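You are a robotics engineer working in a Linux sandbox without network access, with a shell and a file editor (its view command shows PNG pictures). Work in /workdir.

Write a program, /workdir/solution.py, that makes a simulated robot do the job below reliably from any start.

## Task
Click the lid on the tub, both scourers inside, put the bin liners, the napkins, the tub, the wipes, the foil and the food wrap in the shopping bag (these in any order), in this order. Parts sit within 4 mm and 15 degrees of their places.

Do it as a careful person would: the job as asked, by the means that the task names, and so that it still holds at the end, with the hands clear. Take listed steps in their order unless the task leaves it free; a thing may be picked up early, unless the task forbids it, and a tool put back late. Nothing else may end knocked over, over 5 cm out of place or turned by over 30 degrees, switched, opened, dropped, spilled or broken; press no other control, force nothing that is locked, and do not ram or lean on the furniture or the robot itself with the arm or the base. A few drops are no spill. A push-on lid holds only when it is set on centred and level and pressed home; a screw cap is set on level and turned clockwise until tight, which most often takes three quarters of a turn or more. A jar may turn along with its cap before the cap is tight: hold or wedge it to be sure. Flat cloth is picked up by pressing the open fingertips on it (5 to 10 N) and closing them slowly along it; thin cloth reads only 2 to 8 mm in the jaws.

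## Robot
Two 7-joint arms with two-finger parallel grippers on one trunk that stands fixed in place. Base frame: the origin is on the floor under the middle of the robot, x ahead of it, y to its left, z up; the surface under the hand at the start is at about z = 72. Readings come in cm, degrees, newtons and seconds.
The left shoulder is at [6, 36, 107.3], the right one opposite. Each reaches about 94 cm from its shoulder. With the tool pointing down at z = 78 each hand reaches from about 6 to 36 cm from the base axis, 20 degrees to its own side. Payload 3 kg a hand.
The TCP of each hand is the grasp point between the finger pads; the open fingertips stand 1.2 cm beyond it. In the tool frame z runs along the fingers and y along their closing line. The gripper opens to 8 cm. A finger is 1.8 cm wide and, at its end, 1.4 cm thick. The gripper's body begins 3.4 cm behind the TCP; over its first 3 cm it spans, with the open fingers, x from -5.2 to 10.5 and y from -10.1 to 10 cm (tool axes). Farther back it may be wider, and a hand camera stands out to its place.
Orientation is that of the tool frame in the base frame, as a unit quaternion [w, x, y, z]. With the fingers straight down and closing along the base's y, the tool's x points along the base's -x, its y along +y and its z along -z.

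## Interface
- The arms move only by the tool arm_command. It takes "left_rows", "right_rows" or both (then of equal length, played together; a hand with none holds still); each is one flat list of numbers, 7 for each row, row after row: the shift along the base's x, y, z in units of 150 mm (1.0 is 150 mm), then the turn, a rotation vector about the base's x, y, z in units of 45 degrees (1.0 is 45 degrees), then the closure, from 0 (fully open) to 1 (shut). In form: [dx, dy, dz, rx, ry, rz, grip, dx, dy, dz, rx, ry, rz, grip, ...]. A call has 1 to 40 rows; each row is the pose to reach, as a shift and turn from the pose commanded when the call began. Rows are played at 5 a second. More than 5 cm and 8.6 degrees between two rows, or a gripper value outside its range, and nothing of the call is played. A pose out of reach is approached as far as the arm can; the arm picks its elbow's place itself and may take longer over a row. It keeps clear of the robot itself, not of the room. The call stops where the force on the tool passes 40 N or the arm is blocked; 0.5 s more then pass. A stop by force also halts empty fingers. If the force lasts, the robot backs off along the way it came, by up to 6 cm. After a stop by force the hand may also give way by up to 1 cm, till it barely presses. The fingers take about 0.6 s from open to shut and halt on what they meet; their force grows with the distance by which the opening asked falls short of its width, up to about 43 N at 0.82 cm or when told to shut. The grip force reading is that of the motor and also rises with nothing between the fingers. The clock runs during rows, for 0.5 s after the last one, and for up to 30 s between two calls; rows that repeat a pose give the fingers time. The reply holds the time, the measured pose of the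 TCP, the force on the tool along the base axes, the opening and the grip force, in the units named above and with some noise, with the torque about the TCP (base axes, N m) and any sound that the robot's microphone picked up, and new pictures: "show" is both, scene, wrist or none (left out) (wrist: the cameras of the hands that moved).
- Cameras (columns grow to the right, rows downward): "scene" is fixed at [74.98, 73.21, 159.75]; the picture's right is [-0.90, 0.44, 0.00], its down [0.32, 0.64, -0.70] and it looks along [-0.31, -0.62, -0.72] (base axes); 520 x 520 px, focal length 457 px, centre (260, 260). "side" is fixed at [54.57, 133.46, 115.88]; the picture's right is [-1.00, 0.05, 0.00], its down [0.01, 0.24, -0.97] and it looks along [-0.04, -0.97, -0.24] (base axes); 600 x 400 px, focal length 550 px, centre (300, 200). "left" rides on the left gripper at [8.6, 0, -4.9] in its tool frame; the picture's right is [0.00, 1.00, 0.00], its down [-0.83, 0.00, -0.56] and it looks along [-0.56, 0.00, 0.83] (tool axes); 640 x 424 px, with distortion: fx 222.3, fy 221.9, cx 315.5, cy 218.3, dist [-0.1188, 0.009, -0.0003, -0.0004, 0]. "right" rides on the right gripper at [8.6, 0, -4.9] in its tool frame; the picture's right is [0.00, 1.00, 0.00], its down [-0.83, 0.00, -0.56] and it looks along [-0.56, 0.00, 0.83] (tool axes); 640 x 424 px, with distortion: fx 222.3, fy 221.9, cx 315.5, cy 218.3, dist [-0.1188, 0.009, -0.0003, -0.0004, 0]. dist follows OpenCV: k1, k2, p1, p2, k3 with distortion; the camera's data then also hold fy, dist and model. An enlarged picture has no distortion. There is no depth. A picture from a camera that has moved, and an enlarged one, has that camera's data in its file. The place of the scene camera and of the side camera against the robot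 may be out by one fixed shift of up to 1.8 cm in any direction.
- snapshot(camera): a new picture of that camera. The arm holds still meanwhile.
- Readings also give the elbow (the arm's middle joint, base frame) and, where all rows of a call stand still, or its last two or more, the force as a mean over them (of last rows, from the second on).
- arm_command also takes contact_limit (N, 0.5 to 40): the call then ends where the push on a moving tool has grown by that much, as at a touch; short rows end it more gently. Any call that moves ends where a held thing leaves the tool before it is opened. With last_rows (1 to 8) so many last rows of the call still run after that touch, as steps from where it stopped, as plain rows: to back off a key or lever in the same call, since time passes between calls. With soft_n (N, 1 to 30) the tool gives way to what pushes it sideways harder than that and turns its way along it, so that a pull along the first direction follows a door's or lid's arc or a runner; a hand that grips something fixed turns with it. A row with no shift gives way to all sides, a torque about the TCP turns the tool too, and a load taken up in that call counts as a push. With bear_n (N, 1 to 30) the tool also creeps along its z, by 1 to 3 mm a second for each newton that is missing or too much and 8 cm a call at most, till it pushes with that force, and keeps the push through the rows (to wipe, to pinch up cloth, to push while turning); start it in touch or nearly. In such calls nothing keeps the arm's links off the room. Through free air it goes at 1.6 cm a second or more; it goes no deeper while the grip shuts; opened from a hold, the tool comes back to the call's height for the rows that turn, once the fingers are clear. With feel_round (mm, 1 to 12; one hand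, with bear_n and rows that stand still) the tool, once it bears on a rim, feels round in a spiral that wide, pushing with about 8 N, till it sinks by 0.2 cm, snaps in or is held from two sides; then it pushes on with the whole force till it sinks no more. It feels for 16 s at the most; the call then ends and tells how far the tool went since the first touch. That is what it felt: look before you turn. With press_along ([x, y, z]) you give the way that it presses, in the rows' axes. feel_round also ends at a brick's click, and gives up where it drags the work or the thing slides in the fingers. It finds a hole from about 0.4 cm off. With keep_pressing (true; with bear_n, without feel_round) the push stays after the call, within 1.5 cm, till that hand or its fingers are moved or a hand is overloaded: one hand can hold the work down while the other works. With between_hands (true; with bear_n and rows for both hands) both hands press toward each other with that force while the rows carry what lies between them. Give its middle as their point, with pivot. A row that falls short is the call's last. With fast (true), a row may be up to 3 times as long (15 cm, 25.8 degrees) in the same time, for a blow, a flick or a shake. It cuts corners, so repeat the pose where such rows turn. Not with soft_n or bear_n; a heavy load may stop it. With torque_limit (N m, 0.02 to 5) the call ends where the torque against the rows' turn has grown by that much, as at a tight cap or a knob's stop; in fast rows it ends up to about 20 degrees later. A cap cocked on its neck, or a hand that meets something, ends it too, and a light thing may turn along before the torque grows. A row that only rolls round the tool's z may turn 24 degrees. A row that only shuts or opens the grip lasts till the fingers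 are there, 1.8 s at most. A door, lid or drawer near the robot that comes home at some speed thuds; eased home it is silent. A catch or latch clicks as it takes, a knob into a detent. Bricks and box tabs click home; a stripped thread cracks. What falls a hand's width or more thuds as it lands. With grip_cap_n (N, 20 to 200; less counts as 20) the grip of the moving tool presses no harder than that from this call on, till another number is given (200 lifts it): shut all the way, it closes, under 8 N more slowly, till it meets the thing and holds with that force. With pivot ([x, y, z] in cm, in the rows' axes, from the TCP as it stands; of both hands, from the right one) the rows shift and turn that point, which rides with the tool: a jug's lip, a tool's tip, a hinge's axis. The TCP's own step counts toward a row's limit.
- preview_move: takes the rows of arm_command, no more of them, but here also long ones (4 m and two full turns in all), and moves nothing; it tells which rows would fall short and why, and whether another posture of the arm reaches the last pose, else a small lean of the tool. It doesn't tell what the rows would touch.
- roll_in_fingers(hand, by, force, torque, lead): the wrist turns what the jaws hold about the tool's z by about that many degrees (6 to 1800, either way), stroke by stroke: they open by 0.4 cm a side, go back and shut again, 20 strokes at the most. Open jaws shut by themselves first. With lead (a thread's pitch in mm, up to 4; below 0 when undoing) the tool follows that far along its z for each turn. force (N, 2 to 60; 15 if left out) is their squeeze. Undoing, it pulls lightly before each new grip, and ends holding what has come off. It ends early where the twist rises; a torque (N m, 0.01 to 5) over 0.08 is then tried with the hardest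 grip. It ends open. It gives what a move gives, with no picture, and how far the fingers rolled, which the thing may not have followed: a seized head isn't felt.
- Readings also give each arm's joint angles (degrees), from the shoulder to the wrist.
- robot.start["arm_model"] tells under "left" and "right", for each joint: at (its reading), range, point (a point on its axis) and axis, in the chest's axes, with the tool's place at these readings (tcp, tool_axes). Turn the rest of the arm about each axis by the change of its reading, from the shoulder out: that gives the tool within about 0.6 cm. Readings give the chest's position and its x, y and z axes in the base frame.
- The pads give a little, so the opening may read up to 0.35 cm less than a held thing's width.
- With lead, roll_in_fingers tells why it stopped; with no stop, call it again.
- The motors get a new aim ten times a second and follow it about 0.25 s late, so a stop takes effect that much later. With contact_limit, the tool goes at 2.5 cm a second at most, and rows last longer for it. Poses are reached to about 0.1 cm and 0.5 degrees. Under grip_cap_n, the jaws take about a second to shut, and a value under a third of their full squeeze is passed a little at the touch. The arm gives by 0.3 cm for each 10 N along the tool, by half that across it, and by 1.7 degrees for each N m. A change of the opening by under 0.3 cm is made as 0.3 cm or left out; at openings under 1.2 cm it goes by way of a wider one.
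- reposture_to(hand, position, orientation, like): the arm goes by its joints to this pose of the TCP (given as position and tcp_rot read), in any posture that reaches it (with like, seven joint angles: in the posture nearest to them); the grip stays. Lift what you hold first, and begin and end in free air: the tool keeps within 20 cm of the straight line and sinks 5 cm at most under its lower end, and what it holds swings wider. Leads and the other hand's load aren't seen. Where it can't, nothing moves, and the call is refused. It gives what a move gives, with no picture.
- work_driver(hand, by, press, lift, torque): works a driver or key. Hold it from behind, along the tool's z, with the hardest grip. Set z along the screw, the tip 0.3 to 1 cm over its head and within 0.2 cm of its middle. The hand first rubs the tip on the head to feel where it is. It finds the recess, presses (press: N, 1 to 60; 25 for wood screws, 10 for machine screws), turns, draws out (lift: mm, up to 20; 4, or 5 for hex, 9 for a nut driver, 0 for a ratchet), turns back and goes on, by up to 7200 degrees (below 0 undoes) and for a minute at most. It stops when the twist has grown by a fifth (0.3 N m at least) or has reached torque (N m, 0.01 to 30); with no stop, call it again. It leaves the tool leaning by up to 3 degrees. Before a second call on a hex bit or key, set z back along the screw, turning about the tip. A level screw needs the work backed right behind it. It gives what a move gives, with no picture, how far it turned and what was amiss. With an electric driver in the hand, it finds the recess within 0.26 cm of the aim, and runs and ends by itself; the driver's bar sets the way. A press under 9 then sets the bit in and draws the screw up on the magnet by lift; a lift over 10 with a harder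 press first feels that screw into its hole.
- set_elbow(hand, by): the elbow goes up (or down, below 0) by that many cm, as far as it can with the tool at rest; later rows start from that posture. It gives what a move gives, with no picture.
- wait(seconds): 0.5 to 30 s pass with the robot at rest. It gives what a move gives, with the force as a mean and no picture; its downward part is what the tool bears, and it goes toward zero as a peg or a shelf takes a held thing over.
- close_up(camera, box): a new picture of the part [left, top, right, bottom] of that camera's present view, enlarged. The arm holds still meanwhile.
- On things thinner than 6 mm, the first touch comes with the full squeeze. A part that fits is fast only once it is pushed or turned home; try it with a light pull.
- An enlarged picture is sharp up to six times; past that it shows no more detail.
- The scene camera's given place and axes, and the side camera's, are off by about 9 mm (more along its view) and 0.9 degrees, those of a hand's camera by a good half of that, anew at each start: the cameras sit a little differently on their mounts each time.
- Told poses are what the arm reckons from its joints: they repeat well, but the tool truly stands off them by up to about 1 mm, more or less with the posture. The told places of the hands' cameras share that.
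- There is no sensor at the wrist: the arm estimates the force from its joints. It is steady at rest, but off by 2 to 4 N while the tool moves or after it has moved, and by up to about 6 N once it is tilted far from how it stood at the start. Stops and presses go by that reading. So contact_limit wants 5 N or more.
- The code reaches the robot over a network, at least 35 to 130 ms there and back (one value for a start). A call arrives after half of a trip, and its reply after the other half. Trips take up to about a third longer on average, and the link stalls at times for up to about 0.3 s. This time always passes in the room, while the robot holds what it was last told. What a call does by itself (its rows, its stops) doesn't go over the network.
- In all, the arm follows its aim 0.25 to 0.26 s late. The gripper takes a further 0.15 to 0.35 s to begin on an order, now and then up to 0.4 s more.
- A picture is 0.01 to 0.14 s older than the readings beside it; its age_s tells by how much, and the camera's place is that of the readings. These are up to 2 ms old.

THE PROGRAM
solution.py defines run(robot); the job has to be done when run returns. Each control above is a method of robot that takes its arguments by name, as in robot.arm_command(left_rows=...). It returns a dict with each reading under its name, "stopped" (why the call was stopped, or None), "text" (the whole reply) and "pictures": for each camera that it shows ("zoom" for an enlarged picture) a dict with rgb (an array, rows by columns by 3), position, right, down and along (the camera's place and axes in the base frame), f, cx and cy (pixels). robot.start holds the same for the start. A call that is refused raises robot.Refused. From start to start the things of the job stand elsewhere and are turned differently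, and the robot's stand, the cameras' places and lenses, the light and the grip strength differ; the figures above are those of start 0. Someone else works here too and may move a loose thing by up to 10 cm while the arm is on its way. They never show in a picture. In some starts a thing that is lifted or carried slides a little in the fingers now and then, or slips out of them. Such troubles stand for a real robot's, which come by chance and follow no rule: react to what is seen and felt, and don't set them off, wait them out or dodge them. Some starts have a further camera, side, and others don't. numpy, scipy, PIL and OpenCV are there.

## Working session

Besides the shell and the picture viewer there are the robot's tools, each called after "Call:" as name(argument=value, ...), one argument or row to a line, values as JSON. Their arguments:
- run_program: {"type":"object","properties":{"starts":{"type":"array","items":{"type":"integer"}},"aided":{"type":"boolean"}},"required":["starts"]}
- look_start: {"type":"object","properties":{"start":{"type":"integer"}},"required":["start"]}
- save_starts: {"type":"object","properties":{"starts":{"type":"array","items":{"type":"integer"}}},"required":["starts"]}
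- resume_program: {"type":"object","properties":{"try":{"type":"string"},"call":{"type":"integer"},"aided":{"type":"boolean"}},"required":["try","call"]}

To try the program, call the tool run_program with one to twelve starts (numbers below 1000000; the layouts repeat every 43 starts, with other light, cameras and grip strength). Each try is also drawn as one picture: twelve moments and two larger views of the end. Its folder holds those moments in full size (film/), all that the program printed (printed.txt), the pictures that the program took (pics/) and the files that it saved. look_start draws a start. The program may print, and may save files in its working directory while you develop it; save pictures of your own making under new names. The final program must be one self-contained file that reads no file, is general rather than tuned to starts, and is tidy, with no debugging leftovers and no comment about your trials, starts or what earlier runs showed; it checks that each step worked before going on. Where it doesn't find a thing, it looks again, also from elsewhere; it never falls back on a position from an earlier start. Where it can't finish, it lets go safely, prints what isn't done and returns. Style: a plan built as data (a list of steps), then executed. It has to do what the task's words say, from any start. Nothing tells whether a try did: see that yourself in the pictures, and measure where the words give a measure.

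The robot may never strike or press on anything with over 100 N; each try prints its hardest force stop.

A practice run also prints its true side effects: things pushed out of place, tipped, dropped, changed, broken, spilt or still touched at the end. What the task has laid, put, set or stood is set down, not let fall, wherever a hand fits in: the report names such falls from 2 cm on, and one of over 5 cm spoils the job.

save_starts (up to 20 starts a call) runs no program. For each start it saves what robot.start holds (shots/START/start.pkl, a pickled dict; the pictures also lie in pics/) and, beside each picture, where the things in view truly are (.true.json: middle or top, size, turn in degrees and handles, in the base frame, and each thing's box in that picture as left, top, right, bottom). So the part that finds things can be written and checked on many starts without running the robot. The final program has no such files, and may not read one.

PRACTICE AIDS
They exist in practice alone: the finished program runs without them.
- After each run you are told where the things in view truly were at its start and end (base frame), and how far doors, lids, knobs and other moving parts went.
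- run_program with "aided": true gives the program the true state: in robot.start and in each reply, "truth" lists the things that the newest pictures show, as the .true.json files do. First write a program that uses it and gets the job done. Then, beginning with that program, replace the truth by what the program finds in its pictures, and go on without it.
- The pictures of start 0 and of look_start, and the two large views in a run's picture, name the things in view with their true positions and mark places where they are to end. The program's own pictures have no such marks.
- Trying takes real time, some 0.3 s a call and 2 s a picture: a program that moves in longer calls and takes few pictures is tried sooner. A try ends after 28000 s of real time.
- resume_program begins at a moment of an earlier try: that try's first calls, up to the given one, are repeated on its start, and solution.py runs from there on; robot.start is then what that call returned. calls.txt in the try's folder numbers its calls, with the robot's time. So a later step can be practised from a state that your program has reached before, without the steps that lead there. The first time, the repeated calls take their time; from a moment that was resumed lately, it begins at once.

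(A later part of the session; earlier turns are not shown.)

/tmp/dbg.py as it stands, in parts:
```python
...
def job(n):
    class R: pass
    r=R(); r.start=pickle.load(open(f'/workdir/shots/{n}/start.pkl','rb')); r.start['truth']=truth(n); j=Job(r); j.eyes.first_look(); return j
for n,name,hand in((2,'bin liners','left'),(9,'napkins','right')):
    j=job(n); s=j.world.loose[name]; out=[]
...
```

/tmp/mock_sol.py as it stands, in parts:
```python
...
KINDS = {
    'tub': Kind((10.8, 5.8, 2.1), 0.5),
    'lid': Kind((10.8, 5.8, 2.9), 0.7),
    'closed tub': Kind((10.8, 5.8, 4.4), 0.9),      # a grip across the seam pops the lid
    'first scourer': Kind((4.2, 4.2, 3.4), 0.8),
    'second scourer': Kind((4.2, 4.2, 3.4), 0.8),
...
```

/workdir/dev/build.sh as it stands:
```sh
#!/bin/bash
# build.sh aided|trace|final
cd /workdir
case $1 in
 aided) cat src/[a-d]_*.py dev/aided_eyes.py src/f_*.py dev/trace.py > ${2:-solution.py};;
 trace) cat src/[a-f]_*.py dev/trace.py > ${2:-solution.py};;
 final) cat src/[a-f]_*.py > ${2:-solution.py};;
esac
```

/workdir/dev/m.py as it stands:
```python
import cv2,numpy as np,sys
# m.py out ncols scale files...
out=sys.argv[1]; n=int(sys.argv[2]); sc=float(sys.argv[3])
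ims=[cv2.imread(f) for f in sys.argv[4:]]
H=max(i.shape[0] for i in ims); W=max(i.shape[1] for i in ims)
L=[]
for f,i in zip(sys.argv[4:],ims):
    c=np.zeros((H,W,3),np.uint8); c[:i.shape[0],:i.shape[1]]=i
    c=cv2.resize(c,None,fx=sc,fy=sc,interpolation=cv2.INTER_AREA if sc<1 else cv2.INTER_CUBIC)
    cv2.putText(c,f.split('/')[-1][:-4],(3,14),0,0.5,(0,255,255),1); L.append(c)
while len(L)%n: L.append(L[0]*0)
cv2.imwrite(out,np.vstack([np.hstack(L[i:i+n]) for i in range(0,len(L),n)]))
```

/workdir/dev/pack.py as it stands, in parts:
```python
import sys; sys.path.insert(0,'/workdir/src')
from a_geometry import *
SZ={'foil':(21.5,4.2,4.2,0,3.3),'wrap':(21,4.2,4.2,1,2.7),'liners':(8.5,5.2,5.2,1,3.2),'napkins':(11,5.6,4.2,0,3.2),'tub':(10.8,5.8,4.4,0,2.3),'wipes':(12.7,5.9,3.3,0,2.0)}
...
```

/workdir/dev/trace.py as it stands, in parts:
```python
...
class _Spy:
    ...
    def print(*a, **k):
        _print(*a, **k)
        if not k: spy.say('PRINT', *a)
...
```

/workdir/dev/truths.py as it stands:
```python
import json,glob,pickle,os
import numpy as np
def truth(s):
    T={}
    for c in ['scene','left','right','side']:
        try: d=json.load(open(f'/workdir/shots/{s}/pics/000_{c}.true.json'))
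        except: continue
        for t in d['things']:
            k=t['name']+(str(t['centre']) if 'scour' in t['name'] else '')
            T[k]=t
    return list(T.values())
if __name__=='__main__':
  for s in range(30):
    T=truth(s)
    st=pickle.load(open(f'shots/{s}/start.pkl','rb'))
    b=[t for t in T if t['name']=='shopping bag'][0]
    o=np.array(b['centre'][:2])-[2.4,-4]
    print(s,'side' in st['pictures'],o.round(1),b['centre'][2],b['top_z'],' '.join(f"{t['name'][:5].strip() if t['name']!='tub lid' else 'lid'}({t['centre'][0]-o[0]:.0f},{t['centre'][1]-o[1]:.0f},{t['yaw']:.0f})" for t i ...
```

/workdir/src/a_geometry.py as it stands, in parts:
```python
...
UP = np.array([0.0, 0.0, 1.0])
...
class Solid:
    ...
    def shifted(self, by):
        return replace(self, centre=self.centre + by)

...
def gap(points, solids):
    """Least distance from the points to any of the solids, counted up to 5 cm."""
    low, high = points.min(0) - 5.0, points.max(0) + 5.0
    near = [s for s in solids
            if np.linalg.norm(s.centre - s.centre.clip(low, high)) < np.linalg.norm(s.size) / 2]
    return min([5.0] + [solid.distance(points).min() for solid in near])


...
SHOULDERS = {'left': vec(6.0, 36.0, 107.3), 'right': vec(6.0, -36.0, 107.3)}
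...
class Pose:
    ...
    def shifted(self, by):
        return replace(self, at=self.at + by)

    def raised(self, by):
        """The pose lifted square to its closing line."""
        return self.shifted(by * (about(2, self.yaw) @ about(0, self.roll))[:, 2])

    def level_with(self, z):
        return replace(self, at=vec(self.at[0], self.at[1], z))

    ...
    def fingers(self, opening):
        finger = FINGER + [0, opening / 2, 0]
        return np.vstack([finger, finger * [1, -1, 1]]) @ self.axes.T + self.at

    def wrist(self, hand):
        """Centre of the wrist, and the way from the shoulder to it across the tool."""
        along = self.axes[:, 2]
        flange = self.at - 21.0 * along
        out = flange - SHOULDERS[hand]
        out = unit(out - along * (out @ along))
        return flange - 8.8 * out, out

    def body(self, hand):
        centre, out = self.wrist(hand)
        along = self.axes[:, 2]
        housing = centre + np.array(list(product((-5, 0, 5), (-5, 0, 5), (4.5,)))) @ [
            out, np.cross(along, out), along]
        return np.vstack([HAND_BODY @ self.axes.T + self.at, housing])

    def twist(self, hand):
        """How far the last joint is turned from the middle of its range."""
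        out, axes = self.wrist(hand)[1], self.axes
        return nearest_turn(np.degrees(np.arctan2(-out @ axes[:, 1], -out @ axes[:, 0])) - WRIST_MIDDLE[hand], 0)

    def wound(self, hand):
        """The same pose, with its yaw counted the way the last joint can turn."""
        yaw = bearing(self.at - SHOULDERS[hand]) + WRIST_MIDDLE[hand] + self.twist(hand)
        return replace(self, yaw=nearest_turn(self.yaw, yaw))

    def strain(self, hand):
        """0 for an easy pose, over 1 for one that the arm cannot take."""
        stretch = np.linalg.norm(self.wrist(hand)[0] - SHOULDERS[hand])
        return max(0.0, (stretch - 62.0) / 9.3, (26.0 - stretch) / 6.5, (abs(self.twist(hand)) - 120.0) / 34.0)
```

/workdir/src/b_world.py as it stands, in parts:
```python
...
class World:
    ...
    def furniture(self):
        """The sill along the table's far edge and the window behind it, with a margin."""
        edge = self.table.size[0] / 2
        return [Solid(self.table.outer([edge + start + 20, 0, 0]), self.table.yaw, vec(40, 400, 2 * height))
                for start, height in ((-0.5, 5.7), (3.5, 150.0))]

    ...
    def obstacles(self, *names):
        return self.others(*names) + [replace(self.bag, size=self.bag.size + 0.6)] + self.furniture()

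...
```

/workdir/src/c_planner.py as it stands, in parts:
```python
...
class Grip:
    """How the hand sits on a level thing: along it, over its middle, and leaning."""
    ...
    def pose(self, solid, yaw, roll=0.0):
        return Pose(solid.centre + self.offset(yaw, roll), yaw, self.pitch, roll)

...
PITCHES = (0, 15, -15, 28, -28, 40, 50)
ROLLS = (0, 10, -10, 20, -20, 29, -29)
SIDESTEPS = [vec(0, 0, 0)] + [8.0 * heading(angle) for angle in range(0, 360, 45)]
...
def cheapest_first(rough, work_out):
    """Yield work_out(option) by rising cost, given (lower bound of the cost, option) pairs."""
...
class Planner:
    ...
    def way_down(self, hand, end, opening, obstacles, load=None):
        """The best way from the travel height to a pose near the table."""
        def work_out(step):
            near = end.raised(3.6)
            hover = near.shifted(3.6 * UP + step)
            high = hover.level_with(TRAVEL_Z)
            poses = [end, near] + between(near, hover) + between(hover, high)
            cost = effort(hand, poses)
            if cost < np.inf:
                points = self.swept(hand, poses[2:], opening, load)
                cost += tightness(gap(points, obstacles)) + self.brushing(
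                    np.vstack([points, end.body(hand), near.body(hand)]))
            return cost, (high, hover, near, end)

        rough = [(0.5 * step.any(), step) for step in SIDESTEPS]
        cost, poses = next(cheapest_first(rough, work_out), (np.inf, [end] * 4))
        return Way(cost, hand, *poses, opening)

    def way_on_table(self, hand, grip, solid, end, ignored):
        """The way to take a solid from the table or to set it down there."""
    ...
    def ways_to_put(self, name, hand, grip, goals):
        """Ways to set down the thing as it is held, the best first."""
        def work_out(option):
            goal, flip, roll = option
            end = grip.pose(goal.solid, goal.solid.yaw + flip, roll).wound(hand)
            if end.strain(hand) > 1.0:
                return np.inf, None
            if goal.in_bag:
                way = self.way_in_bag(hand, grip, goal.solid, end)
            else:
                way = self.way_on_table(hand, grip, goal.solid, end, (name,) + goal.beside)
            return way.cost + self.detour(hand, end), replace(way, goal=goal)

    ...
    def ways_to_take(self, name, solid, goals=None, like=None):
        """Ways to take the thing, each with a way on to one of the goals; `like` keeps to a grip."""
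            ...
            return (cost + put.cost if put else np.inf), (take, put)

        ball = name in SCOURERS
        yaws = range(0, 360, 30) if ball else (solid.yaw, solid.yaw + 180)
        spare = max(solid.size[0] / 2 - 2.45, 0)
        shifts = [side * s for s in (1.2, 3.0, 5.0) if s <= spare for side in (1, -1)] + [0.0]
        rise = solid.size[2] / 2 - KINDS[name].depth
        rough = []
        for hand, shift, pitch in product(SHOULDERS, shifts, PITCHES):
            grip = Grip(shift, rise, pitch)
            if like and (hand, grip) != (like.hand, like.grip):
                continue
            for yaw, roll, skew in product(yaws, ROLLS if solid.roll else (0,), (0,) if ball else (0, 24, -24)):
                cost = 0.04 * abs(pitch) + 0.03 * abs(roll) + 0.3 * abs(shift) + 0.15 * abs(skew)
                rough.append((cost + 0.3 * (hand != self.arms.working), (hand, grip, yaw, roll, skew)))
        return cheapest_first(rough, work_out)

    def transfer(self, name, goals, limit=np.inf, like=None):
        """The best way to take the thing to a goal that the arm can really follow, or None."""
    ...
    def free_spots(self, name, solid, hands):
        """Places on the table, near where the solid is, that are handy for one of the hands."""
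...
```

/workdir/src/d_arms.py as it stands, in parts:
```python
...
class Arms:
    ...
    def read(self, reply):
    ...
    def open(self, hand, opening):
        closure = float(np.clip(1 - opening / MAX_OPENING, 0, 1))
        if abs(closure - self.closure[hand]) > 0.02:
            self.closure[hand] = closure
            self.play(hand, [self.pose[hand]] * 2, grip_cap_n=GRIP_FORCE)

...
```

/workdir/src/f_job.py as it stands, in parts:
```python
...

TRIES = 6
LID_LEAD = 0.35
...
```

```bash
cd /workdir && cat > /tmp/d2.py <<'E'
exec(open('/tmp/dbg.py').read().split('for n,name')[0])
for n,name,hand in((2,'bin liners','left'),(9,'napkins','right')):
    j=job(n); s=j.world.loose[name]; out=[]
    for flip,sh,pitch,roll,skew in product((0,180),(0,1.2,-1.2,3,-3),PITCHES,ROLLS if s.roll else (0,),(0,24,-24)):
        if abs(sh)>s.size[0]/2-2.4: continue
        g=Grip(sh,s.size[2]/2-KINDS[name].depth,pitch); e=g.pose(s,s.yaw+flip,roll); e=replace(e,yaw=e.yaw+skew).wound(hand)
        st=np.linalg.norm(e.wrist(hand)[0]-SHOULDERS[hand])
        if st<71.5 and e.fingers(6)[:,2].min()>72.1: out.append((round(st,1),round(e.yaw),sh,pitch,roll,skew,round(e.strain(hand),2),round(j.planner.way_on_table(hand,g,s,e,(name,)).cost,1),round(e.body(hand)[:,2].min(),1),round(e.fingers(6)[:,2].min(),1),round(gap(e.body(hand),[s]),1),'obst',round(gap(e.body(hand),j.world.obstacles(name)),1),'hi',round(e.level_with(98).strain(hand),2)))
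    print(n,len(out)); 
    for o in sorted(out,key=lambda o:(o[7],o[0]))[:14]: print(*o)
    print([(round(c,1),t.end.yaw,t.grip) for c,(t,p) in islice(j.planner.ways_to_take(name,s),3)])
    print(len(j.planner.free_spots(name,s,[hand])))
E
OMP_NUM_THREADS=1 python3 /tmp/d2.py; grep -A8 "put_in_bag \['bin" /tmp/mock/2/log.txt | cut -c1-150
```

```text
2 78
68.7 -132 0 40 20 -24 0.72 inf 72.9 72.2 -0.1 obst -2.5 hi 0.39
68.7 -132 1.2 40 20 -24 0.72 inf 72.9 72.2 0.3 obst -3.0 hi 0.39
68.8 -132 1.2 28 20 -24 0.73 inf 73.6 72.2 0.7 obst -4.1 hi 0.47
68.8 -132 -1.2 40 20 -24 0.73 inf 72.9 72.2 -0.1 obst -2.1 hi 0.4
68.8 48 -1.2 -28 -20 -24 0.73 inf 73.6 72.2 0.7 obst -4.1 hi 0.47
68.9 -132 0 28 20 -24 0.74 inf 73.6 72.2 0.6 obst -3.3 hi 0.48
68.9 -132 0 50 20 -24 0.75 inf 72.3 72.3 -0.3 obst -4.3 hi 0.37
68.9 -132 1.2 50 20 -24 0.74 inf 72.3 72.3 0.4 obst -4.6 hi 0.37
68.9 48 0 -28 -20 -24 0.74 inf 73.6 72.2 0.6 obst -3.3 hi 0.48
69.0 -132 -1.2 28 20 -24 0.75 inf 73.6 72.2 0.6 obst -2.4 hi 0.49
69.0 -132 -1.2 50 20 -24 0.75 inf 72.3 72.3 -0.7 obst -3.9 hi 0.37
69.0 48 1.2 -28 -20 -24 0.75 inf 73.6 72.2 0.6 obst -2.4 hi 0.49
69.5 -132 1.2 15 20 -24 0.81 inf 74.3 72.3 1.3 obst -4.8 hi 0.62
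69.5 48 -1.2 -15 -20 -24 0.81 inf 74.3 72.3 1.3 obst -4.8 hi 0.62
[]
#125 t=145.6 ===== put_in_bag ['bin liners']
#125 t=145.6 transfer 0.3s bin liners None
#125 t=145.6 free_spots 2.1s bin liners ['left', 'right'] 80
#125 t=145.6 transfer 0.3s bin liners None
#125 t=145.6 shove 0.0s bin liners None None
#125 t=145.6 transfer 0.3s bin liners None
#125 t=145.6 PRINT Setback: no hand can get at the bin liners
#126 t=145.6 shot 19 right
#127 t=145.6 viewpoint 0.0s left [ 71.5  39.  112.1] y-0 p0 r0Traceback (most recent call last):
  File "/tmp/d2.py", line 12, in <module>
    print(len(j.planner.free_spots(name,s,[hand])))
              ~~~~~~~~~~~~~~~~~~~~^^^^^^^^^^^^^^^
  File "/tmp/mock_sol.py", line 1250, in g
    t = _time.process_time(); r = f(self, *a, **k); self.arms.robot.say(name, f'{_time.process_time() - t:.1f}s', fmt(a, r)); return r
                                                    ^^^^^^^^^^^^^^^^^^^
AttributeError: 'R' object has no attribute 'say'
```

```bash
cd /workdir && cat > /tmp/d2.py <<'E'
exec(open('/tmp/dbg.py').read().split('for n,name')[0])
for n,name,hand in((2,'bin liners','left'),(9,'napkins','right')):
    j=job(n); s=j.world.loose[name]; out=[]
    print({k:(v.centre[:2],v.yaw) for k,v in j.world.loose.items()})
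    j.world.loose={name:s}
    for flip,sh,pitch,roll,skew in product((0,180),(0,1.2,-1.2,3,-3),PITCHES,ROLLS if s.roll else (0,),(0,24,-24)):
        if abs(sh)>s.size[0]/2-2.4: continue
        g=Grip(sh,s.size[2]/2-KINDS[name].depth,pitch); e=g.pose(s,s.yaw+flip,roll); e=replace(e,yaw=e.yaw+skew).wound(hand)
        st=np.linalg.norm(e.wrist(hand)[0]-SHOULDERS[hand])
        if st<71.8 and e.fingers(6)[:,2].min()>72.1: out.append((round(st,1),round(e.yaw),sh,pitch,roll,skew,round(e.strain(hand),2),round(j.planner.way_on_table(hand,g,s,e,(name,)).cost,1),round(e.body(hand)[:,2].min(),1),round(e.fingers(6)[:,2].min(),1),round(gap(e.body(hand),[s]),1),'obst',round(gap(e.body(hand),j.world.obstacles(name)),1),'hi',round(e.level_with(98).strain(hand),2)))
    print(n,len(out)); 
    for o in sorted(out,key=lambda o:(o[7],o[0]))[:8]: print(*o)
    print([(round(c,1),t.end.yaw,t.grip) for c,(t,p) in islice(j.planner.ways_to_take(name,s),3)])
E
OMP_NUM_THREADS=1 python3 /tmp/d2.py; python3 dev/m.py /tmp/m.png 2 1 shots/2/pics/*scene.png shots/9/pics/*scene.png
```

```text
{'tub': (array([70.4, 36.2]), 23.0), 'first scourer': (array([56. , 52.4]), -117.0), 'second scourer': (array([53.5, 36.6]), -57.0), 'lid': (array([73.3, 47.9]), -12.0), 'bin liners': (array([88.9, 19.5]), 252.0), 'napkins': (array([ 85.3, -22.7]), 36.0), 'wipes': (array([ 84.5, -34.5]), -5.0), 'foil': (array([ 51.1, -26.3]), -80.0), 'food wrap': (array([ 63.3, -21.7]), 266.0)}
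2 91
68.7 -132 0 40 20 -24 0.72 inf 72.9 72.2 -0.1 obst -2.5 hi 0.39
68.7 -132 1.2 40 20 -24 0.72 inf 72.9 72.2 0.3 obst -3.0 hi 0.39
68.8 -132 1.2 28 20 -24 0.73 inf 73.6 72.2 0.7 obst -4.1 hi 0.47
68.8 -132 -1.2 40 20 -24 0.73 inf 72.9 72.2 -0.1 obst -2.1 hi 0.4
68.8 48 -1.2 -28 -20 -24 0.73 inf 73.6 72.2 0.7 obst -4.1 hi 0.47
68.9 -132 0 28 20 -24 0.74 inf 73.6 72.2 0.6 obst -3.3 hi 0.48
68.9 -132 0 50 20 -24 0.75 inf 72.3 72.3 -0.3 obst -4.3 hi 0.37
68.9 -132 1.2 50 20 -24 0.74 inf 72.3 72.3 0.4 obst -4.6 hi 0.37
[]
{'tub': (array([59.1, 35. ]), 86.0), 'first scourer': (array([50.5, 34.7]), 117.0), 'second scourer': (array([73.4, 34.6]), 67.0), 'lid': (array([79.2, 24.3]), 144.0), 'bin liners': (array([62.4, 54.9]), 160.0), 'napkins': (array([ 89.2, -13.8]), -95.0), 'wipes': (array([ 67. , -30.4]), 175.0), 'foil': (array([ 61.7, -18.8]), 1.0), 'food wrap': (array([ 68.4, -41.2]), 188.0)}
9 7
70.6 -119 3 50 0 -24 0.92 inf 74.0 73.3 0.7 obst 2.5 hi 1.18
70.9 -119 1.2 50 0 -24 0.96 inf 74.0 73.3 -0.7 obst 2.4 hi 1.21
71.1 -119 3 40 0 -24 1.02 inf 75.3 73.3 0.6 obst 2.3 hi 1.35
71.2 -119 0 50 0 -24 0.99 inf 74.0 73.3 -0.7 obst 2.3 hi 1.23
71.5 -119 1.2 40 0 -24 1.06 inf 75.3 73.3 -0.1 obst 2.1 hi 1.38
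71.5 -119 -1.2 50 0 -24 1.02 inf 74.0 73.3 -0.7 obst 2.2 hi 1.25
71.8 -119 0 40 0 -24 1.08 inf 75.3 73.3 -0.1 obst 2.0 hi 1.4
[]
```

View /tmp/m.png

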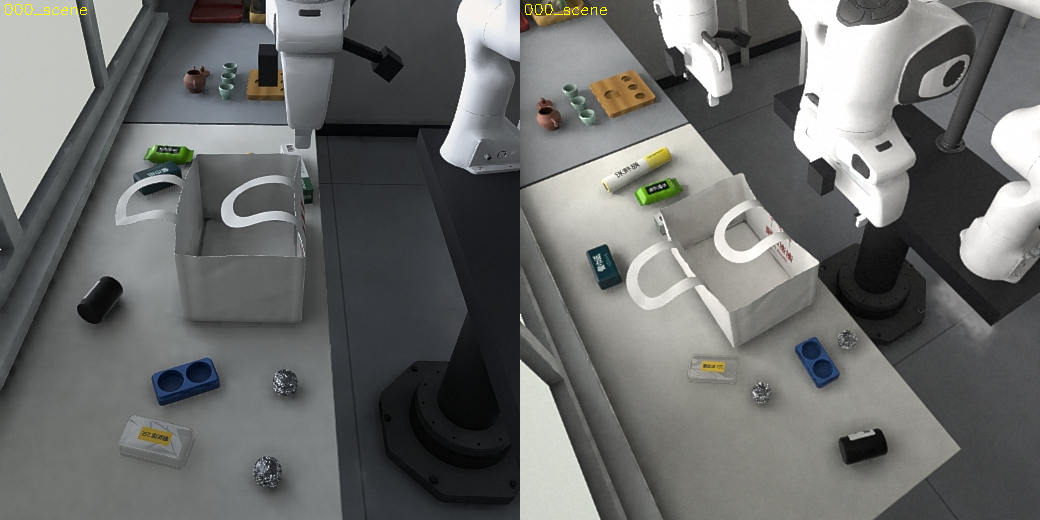

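```bash
cd /workdir && cat > /tmp/d2.py <<'E'
exec(open('/tmp/dbg.py').read().split('for n,name')[0])
for n,name,hand in((2,'bin liners','left'),):
    j=job(n); s=j.world.loose[name]; out=[]
    j.world.loose={name:s}; W=j.world
    for flip,sh,pitch,roll,skew,dep in product((0,180),(0,1.2,-1.2),PITCHES,(0,10,-10,15,-15,20,-20,25,-25),(0,24,-24),(2.0,1.5)):
        g=Grip(sh,s.size[2]/2-dep,pitch); e=g.pose(s,s.yaw+flip,roll); e=replace(e,yaw=e.yaw+skew).wound(hand)
        st=np.linalg.norm(e.wrist(hand)[0]-SHOULDERS[hand]); B=e.body(hand)
        if st<71.8 and e.fingers(6)[:,2].min()>72.1: out.append((round(st,1),round(e.yaw),sh,pitch,roll,skew,dep,round(e.strain(hand),2),round(j.planner.way_on_table(hand,g,s,e,(name,)).cost,1),round(gap(B,[s]),1),'bag hand/wrist',round(gap(B[:-9],[W.bag]),1),round(gap(B[-9:],[W.bag]),1),'furn',round(gap(B,W.furniture()),1),'hi',round(e.level_with(98).strain(hand),2)))
    for o in sorted(out,key=lambda o:-min(o[11],o[12],o[14]))[:16]: print(*o)
E
OMP_NUM_THREADS=1 python3 /tmp/d2.py
```

```text
71.1 96 1.2 50 -20 24 1.5 0.98 2.8 0.4 bag hand/wrist 4.3 3.2 furn 2.7 hi 0.68
70.4 96 1.2 50 -25 24 1.5 0.9 inf 0.4 bag hand/wrist 4.0 2.5 furn 3.6 hi 0.57
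71.4 96 1.2 50 -20 24 2.0 1.01 inf 0.4 bag hand/wrist 4.4 3.1 furn 2.2 hi 0.69
71.7 96 0 50 -15 24 1.5 1.04 inf 0.0 bag hand/wrist 3.9 2.7 furn 2.1 hi 0.75
70.8 96 0 50 -20 24 1.5 0.95 4.5 -0.0 bag hand/wrist 3.5 2.1 furn 2.9 hi 0.64
71.1 96 0 50 -20 24 2.0 0.98 inf -0.3 bag hand/wrist 3.6 2.0 furn 2.5 hi 0.66
71.5 96 1.2 40 -15 24 2.0 1.02 inf 0.2 bag hand/wrist 4.2 1.6 furn 2.0 hi 0.79
71.3 96 1.2 40 -15 24 1.5 1.0 2.5 0.6 bag hand/wrist 4.2 1.6 furn 2.4 hi 0.77
71.4 96 -1.2 50 -15 24 1.5 1.01 inf -0.4 bag hand/wrist 3.3 1.6 furn 2.4 hi 0.72
71.6 96 -1.2 50 -15 24 2.0 1.03 inf -0.9 bag hand/wrist 3.4 1.5 furn 2.1 hi 0.73
70.1 96 0 50 -25 24 1.5 0.87 inf -0.1 bag hand/wrist 3.1 1.4 furn 3.8 hi 0.53
70.5 96 -1.2 50 -20 24 1.5 0.92 5.7 -0.2 bag hand/wrist 2.8 1.0 furn 3.2 hi 0.61
70.3 96 1.2 40 -20 24 1.5 0.89 2.7 0.7 bag hand/wrist 3.6 0.9 furn 3.3 hi 0.64
70.8 96 -1.2 50 -20 24 2.0 0.95 inf -0.7 bag hand/wrist 2.9 0.9 furn 2.8 hi 0.62
70.6 96 1.2 40 -20 24 2.0 0.92 inf 0.3 bag hand/wrist 3.7 0.8 furn 2.8 hi 0.65
71.0 96 0 40 -15 24 1.5 0.97 5.5 0.3 bag hand/wrist 3.3 0.6 furn 2.6 hi 0.74
```

```bash
cd /workdir && cat > dev/ed.py <<'E'
def sub(p,a,b,new):
    s=open(p).read(); i=s.index(a); j=s.index(b,i) if b else len(s); open(p,'w').write(s[:i]+new+s[j:])
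def rep(p,a,b):
    s=open(p).read(); assert a in s,(p,a); open(p,'w').write(s.replace(a,b))
G,W,P,A,E,J=['/workdir/src/'+n+'.py' for n in('a_geometry','b_world','c_planner','d_arms','e_eyes','f_job')]
E
python3 - <<'E'
exec(open('dev/ed.py').read())
rep(P,'''        def work_out(step):
            near = end.raised(3.6)
            hover = near.shifted(3.6 * UP + step)
''','''        def work_out(option):
            step, unwind = option
            near = end.raised(3.6)
            hover = replace(near, at=near.at + 3.6 * UP + step, yaw=near.yaw - unwind)
''')
rep(P,"        rough = [(0.5 * step.any(), step) for step in SIDESTEPS]\n","""        twist = end.twist(hand)
        unwinds = (0.0, 20 * np.sign(twist)) if abs(twist) > 135 else (0.0,)
        rough = [(0.5 * step.any() + 0.04 * abs(unwind), (step, unwind)) for step in SIDESTEPS for unwind in unwinds]
""")
sub(P,"        for hand, shift, pitch in product(SHOULDERS, shifts, PITCHES):","        return cheapest_first(rough, work_out)\n\n    def transfer",'''        for hand, shift, pitch, skew in product(SHOULDERS, shifts, PITCHES, (0,) if ball else (0, 24, -24)):
            grip = Grip(shift, rise + 0.3 * bool(skew), pitch)
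            if like and (hand, grip) != (like.hand, like.grip):
                continue
            for yaw, roll in product(yaws, ROLLS if solid.roll else (0,)):
                cost = 0.04 * abs(pitch) + 0.03 * abs(roll) + 0.3 * abs(shift) + 0.15 * abs(skew)
                rough.append((cost + 0.3 * (hand != self.arms.working), (hand, grip, yaw, roll, skew)))
''')
E
export OMP_NUM_THREADS=1; python3 dev/mock.py 2 9 | grep -vE 'pinch|latched' | uniq; grep -A9 "put_in_bag \['bin" /tmp/mock/2/log.txt | grep -E 'transfer|place|shove'| cut -c1-150;  grep -A30 "put_in_bag \['nap" /tmp/mock/9/log.txt | grep -E 'transfer|place|shove'| cut -c1-150
```

```text
--- start 2
end 324.6
cpu 21.5
--- start 9
end 396.2
cpu 27.9
#125 t=145.6 transfer 1.0s bin liners None
#126 t=145.6 transfer 1.4s bin liners left c11.3 [89.  20.7 75.4] y96 p40 r-20 o8.0 1.2 step[-1.2 -0.1]
#130 t=153.6 transfer 0.4s bin liners left c10.5 [89.  20.7 75.4] y96 p40 r-20 o8.0 1.2 step[-1.2 -0.1]
#255 t=304.2 transfer 0.1s napkins None
#256 t=304.2 transfer 0.3s napkins right c12.0 [ 88.9 -16.8  75.1] y-119 p50 r0 o8.0 3.0 step[-8.  0.]
#262 t=316.6 transfer 0.0s napkins right c10.8 [ 88.9 -16.8  75.1] y-119 p50 r0 o8.0 3.0 step[-8.  0.]
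#265 t=318.2 transfer 0.0s napkins right c10.7 [ 88.9 -16.8  75.1] y-119 p50 r0 o8.0 3.0 step[-8.  0.]
#270 t=326.2 placement 0.0s napkins right c0.5 [ 79.  -19.   75.1] y-90 p50 r0 o8.0 3.0 step[0. 0.]
#273 t=327.4 placement 0.0s napkins right c0.5 [ 79.  -19.   75.1] y-90 p50 r0 o8.0 3.0 step[0. 0.]
#280 t=334.4 transfer 0.3s napkins right c0.9 [ 79.  -16.   74.8] y90 p0 r0 o8.0 0.0 step[0. 0.]
```

```bash
cd /workdir && sed -i 's/^TRIES = 6/TRIES = 3/' src/f_job.py && dev/build.sh aided
```

```text
(no output)
```

Call:
run_program(
  starts=[2,9,1,4,8,14,17],
  aided=true,
)

```text
start 2: the program ran to its end; ended at 245 s after 164 calls; force stops 0; side effects: none; picture: runs/014_start2/film.png
truly, at the start (base frame, cm): tub middle [70.4, 36.2, 73.0], turned 23.0 degrees; steel scourer middle [56.0, 52.4, 73.7], turned -117.0 degrees; steel scourer middle [53.5, 36.6, 73.7], turned -57.0 degrees; tub lid middle [73.3, 47.9, 73.4], turned -12.0 degrees; bin liners middle [88.9, 19.5, 74.6], turned 162.0 degrees; shopping bag middle [62.4, 6.0, 79.2]; napkins middle [85.3, -22.7, 74.1], turned 36.0 degrees; wipes middle [84.5, -34.5, 73.6], turned -95.0 degrees; foil middle [51.1, -26.3, 74.1], turned -80.0 degrees; food wrap middle [63.3, -21.7, 74.1], turned 176.0 degrees
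truly, at the end (base frame, cm): tub middle [69.8, 36.0, 73.0], turned 23.0 degrees; steel scourer middle [67.7, 35.2, 74.1], turned -96.0 degrees; steel scourer middle [72.0, 37.0, 74.1], turned -63.0 degrees; tub lid middle [69.8, 36.0, 74.9], turned 23.0 degrees; bin liners middle [88.9, 19.5, 74.6], turned 162.0 degrees; shopping bag middle [62.4, 6.0, 79.2]; napkins middle [85.3, -22.7, 74.1], turned 36.0 degrees; wipes middle [84.5, -34.5, 73.6], turned -95.0 degrees; foil middle [51.1, -26.3, 74.1], turned -80.0 degrees; food wrap middle [62.4, -1.1, 74.1], turned 129.0 degrees
latched -1 36 True
pinch 0.0
Setback: no hand can get at the bin liners
Setback: no hand can get at the bin liners
Setback: no hand can get at the bin liners
Not done: bag the bin liners; bag the foil; bag the tub; bag the napkins; bag the wipes; withdraw the hands
end 237.9

start 9: the program ran to its end; ended at 550 s after 397 calls; force stops 0; side effects: none; picture: runs/014_start9/film.png
truly, at the start (base frame, cm): tub middle [59.1, 35.0, 73.0], turned 86.0 degrees; steel scourer middle [50.5, 34.7, 73.7], turned 117.0 degrees; steel scourer middle [73.4, 34.6, 73.7], turned 67.0 degrees; tub lid middle [79.2, 24.3, 73.4], turned 144.0 degrees; bin liners middle [62.4, 54.9, 74.6], turned 70.0 degrees; shopping bag middle [62.4, 6.0, 79.2]; napkins middle [89.2, -13.8, 74.1], turned -95.0 degrees; wipes middle [67.0, -30.4, 73.6], turned 85.0 degrees; foil middle [61.7, -18.8, 74.1], turned 1.0 degrees; food wrap middle [68.4, -41.2, 74.1], turned 98.0 degrees
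truly, at the end (base frame, cm): tub middle [58.8, 1.7, 77.3], turned -23.0 degrees; steel scourer middle [61.1, 0.6, 78.3], turned 5.0 degrees; steel scourer middle [56.6, 2.6, 78.3], turned 135.0 degrees; tub lid middle [58.8, 1.7, 79.1], turned -23.0 degrees; bin liners middle [57.4, 15.6, 74.6], turned 133.0 degrees; shopping bag middle [61.7, 6.0, 79.3]; napkins middle [65.6, 9.8, 78.3]; wipes middle [66.9, -30.4, 73.8]; foil middle [60.9, 6.7, 74.1], turned -138.0 degrees; food wrap middle [62.4, -1.2, 74.1], turned 129.0 degrees; tasting cup middle [72.2, -71.0, 73.8], turned -90.0 degrees
latched -1 36 True
pinch 0.89
Setback: the fingers missed the wipes
Setback: the fingers missed the wipes
Setback: the fingers missed the wipes
Not done: bag the wipes; withdraw the hands
end 549.9

start 1: the program ran to its end; ended at 463 s after 348 calls; force stops 0; side effects: none; picture: runs/014_start1/film.png
truly, at the start (base frame, cm): tub middle [35.7, 13.4, 73.0], turned -100.0 degrees; steel scourer middle [30.4, 26.6, 73.7], turned 105.0 degrees; steel scourer middle [66.6, -1.4, 73.7], turned 5.0 degrees; tub lid middle [42.1, 35.1, 73.4], turned -46.0 degrees; bin liners middle [55.2, 22.6, 74.6], turned 106.0 degrees; shopping bag middle [42.4, -14.0, 79.2]; napkins middle [60.9, -35.1, 74.1], turned 3.0 degrees; wipes middle [54.4, -56.8, 73.6], turned 76.0 degrees; foil middle [31.7, -43.5, 74.1], turned -88.0 degrees; food wrap middle [39.5, -47.6, 74.1], turned 171.0 degrees
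truly, at the end (base frame, cm): tub middle [36.4, 7.9, 73.0], turned -85.0 degrees; steel scourer middle [36.2, 10.3, 74.5], turned -126.0 degrees; steel scourer middle [36.6, 5.4, 74.4], turned 8.0 degrees; tub lid middle [38.4, -18.4, 77.7], turned -24.0 degrees; bin liners middle [39.6, -6.5, 74.6], turned -50.0 degrees; shopping bag middle [41.7, -14.0, 79.3]; napkins middle [46.0, -11.2, 78.3]; wipes middle [54.3, -56.6, 73.8]; foil middle [41.6, -13.2, 74.1], turned 43.0 degrees; food wrap middle [42.0, -20.8, 74.1], turned 129.0 degrees; tasting cup middle [52.2, -91.0, 73.8], turned -90.0 degrees; clay teapot middle [62.7, -96.0, 74.9], turned -82.0 degrees; tasting cup middle [52.2, -99.0, 73.8], turned -90.0 degrees
latched -1 36 True
pinch 0.21
Setback: the right hand stopped: stopped in row 6 (right hand): the held thing left the tool; the commanded pose is now the measured one
Setback: the fingers missed the wipes
Setback: the fingers missed the wipes
Setback: the fingers missed the wipes
Not done: bag the wipes; withdraw the hands
end 462.5

start 4: the program ran to its end; ended at 453 s after 308 calls; force stops 0; side effects: none; picture: runs/014_start4/film.png
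truly, at the start (base frame, cm): tub middle [55.8, 50.7, 73.0], turned -84.0 degrees; steel scourer middle [49.6, 41.0, 73.7], turned 81.0 degrees; steel scourer middle [62.9, 31.6, 73.7], turned 46.0 degrees; tub lid middle [75.4, 38.5, 73.4], turned 140.0 degrees; bin liners middle [88.9, 30.7, 74.6], turned -171.0 degrees; shopping bag middle [62.4, 6.0, 79.2]; napkins middle [70.4, -21.5, 74.1], turned -71.0 degrees; wipes middle [81.6, -22.3, 73.6], turned 168.0 degrees; foil middle [51.3, -33.9, 74.1], turned -91.0 degrees; food wrap middle [57.8, -30.5, 74.1], turned 1.0 degrees
truly, at the end (base frame, cm): tub middle [59.1, 1.6, 77.4], turned 157.0 degrees; steel scourer middle [56.8, 2.4, 78.4], turned -125.0 degrees; steel scourer middle [61.4, 0.5, 78.4], turned -67.0 degrees; tub lid middle [59.1, 1.6, 79.2], turned -23.0 degrees; bin liners middle [57.5, 15.6, 74.6], turned 133.0 degrees; shopping bag middle [62.2, 6.2, 78.4]; napkins middle [66.3, 8.5, 78.4]; wipes middle [81.5, -22.4, 73.8]; foil middle [62.0, 6.0, 74.2], turned -139.0 degrees; food wrap middle [62.0, 0.0, 74.2], turned 129.0 degrees
latched -1 36 True
pinch 0.07
Setback: the fingers missed the wipes
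Setback: the fingers missed the wipes
Setback: the fingers missed the wipes
Not done: bag the wipes; withdraw the hands
end 452.7

start 8: the program ran to its end; ended at 416 s after 305 calls; force stops 0; side effects: none; picture: runs/014_start8/film.png
truly, at the start (base frame, cm): tub middle [43.8, 28.5, 73.0], turned -180.0 degrees; steel scourer middle [61.2, 23.3, 73.7], turned 29.0 degrees; steel scourer middle [33.4, 42.9, 73.7], turned -146.0 degrees; tub lid middle [50.0, 41.0, 73.4], turned -89.0 degrees; bin liners middle [63.7, 40.8, 74.6], turned -56.0 degrees; shopping bag middle [47.4, 1.0, 79.2]; napkins middle [73.8, -14.0, 74.1], turned 51.0 degrees; wipes middle [55.9, -36.6, 73.6], turned -34.0 degrees; foil middle [36.2, -40.2, 74.1], turned -85.0 degrees; food wrap middle [43.9, -29.5, 74.1], turned -177.0 degrees
truly, at the end (base frame, cm): tub middle [44.5, 20.5, 73.0], turned -177.0 degrees; steel scourer middle [46.9, 20.6, 74.5], turned -162.0 degrees; steel scourer middle [42.0, 20.4, 74.6], turned 127.0 degrees; tub lid middle [43.7, -3.5, 77.8], turned 156.0 degrees; bin liners middle [44.5, 8.2, 74.6], turned -45.0 degrees; shopping bag middle [47.3, 1.2, 77.9]; napkins middle [50.7, 3.6, 78.4]; wipes middle [56.2, -36.7, 73.8]; foil middle [46.8, 2.0, 74.3], turned -144.0 degrees; food wrap middle [47.3, -5.2, 74.2], turned -52.0 degrees; tasting cup middle [57.2, -76.0, 73.8], turned -90.0 degrees
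latched -1 36 True
pinch 0.02
Setback: the fingers missed the wipes
Setback: the fingers missed the wipes
Setback: the fingers missed the wipes
Not done: bag the wipes; withdraw the hands
end 416.0

start 14: the program ran to its end; ended at 587 s after 418 calls; force stops 0; side effects: none; picture: runs/014_start14/film.png
truly, at the start (base frame, cm): tub middle [69.6, 9.3, 73.0], turned 56.0 degrees; steel scourer middle [49.3, 32.4, 73.7], turned -153.0 degrees; steel scourer middle [40.4, 15.7, 73.7], turned 147.0 degrees; tub lid middle [68.8, 24.9, 73.4], turned -34.0 degrees; bin liners middle [47.9, 22.5, 74.6], turned -2.0 degrees; shopping bag middle [52.4, -4.0, 79.2]; napkins middle [72.3, -21.6, 74.1], turned -153.0 degrees; wipes middle [68.7, -40.5, 73.6], turned 156.0 degrees; foil middle [43.0, -40.5, 74.1], turned -81.0 degrees; food wrap middle [50.8, -37.7, 74.1], turned -180.0 degrees
truly, at the end (base frame, cm): tub middle [48.6, -8.5, 77.3], turned 158.0 degrees; steel scourer middle [50.9, -9.3, 78.4], turned -57.0 degrees; steel scourer middle [46.3, -7.6, 78.3], turned -31.0 degrees; tub lid middle [48.6, -8.5, 79.1], turned -22.0 degrees; bin liners middle [48.2, 4.6, 74.6], turned -47.0 degrees; shopping bag middle [51.7, -3.9, 79.3]; napkins middle [56.2, -1.4, 78.3]; wipes middle [68.8, -40.5, 73.8]; foil middle [51.6, -2.9, 74.2], turned 43.0 degrees; food wrap middle [52.5, -11.2, 74.2], turned 129.0 degrees
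latched -1 36 False
latched 1 36 True
pinch 0.2
Setback: the right hand stopped: stopped in row 6 (right hand): the held thing left the tool; the commanded pose is now the measured one
Setback: the foil slipped out
Setback: the fingers missed the wipes
Setback: the fingers missed the wipes
Setback: the fingers missed the wipes
Not done: bag the wipes; withdraw the hands
end 586.8

start 17: the program ran to its end; ended at 512 s after 347 calls; force stops 0; side effects: none; picture: runs/014_start17/film.png
truly, at the start (base frame, cm): tub middle [42.0, -23.0, 73.0], turned 10.0 degrees; steel scourer middle [31.4, -20.7, 73.7], turned 47.0 degrees; steel scourer middle [37.2, -9.9, 73.7], turned -94.0 degrees; tub lid middle [55.8, -1.2, 73.4], turned -158.0 degrees; bin liners middle [60.7, -11.9, 74.6], turned -65.0 degrees; shopping bag middle [42.4, -44.0, 79.2]; napkins middle [60.5, -58.9, 74.1], turned 86.0 degrees; wipes middle [56.4, -87.8, 73.6], turned 146.0 degrees; foil middle [31.9, -82.9, 74.1], turned 90.0 degrees; food wrap middle [38.5, -72.6, 74.1], turned -178.0 degrees
truly, at the end (base frame, cm): tub middle [39.1, -48.0, 77.3], turned 156.0 degrees; steel scourer middle [41.3, -49.0, 78.4], turned 115.0 degrees; steel scourer middle [37.0, -47.1, 78.3], turned 32.0 degrees; tub lid middle [39.1, -48.0, 79.1], turned -24.0 degrees; bin liners middle [39.7, -36.9, 74.6], turned -46.0 degrees; shopping bag middle [41.1, -43.4, 79.3]; napkins middle [45.6, -41.7, 78.3]; wipes middle [59.0, -93.2, 73.8]; foil middle [41.0, -43.0, 74.2], turned 42.0 degrees; food wrap middle [42.2, -50.0, 74.2], turned -51.0 degrees; tasting cup middle [52.2, -121.0, 73.8], turned -90.0 degrees; tasting cup middle [52.2, -129.0, 73.8], turned -90.0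 degrees; tasting cup middle [52.2, -137.0, 73.8], turned -90.0 degrees
latched -1 36 False
latched 1 36 True
pinch 0.88
Setback: the fingers met something over the wipes
Setback: the fingers missed the wipes
Setback: the fingers missed the wipes
Not done: bag the wipes; withdraw the hands
end 511.8
```

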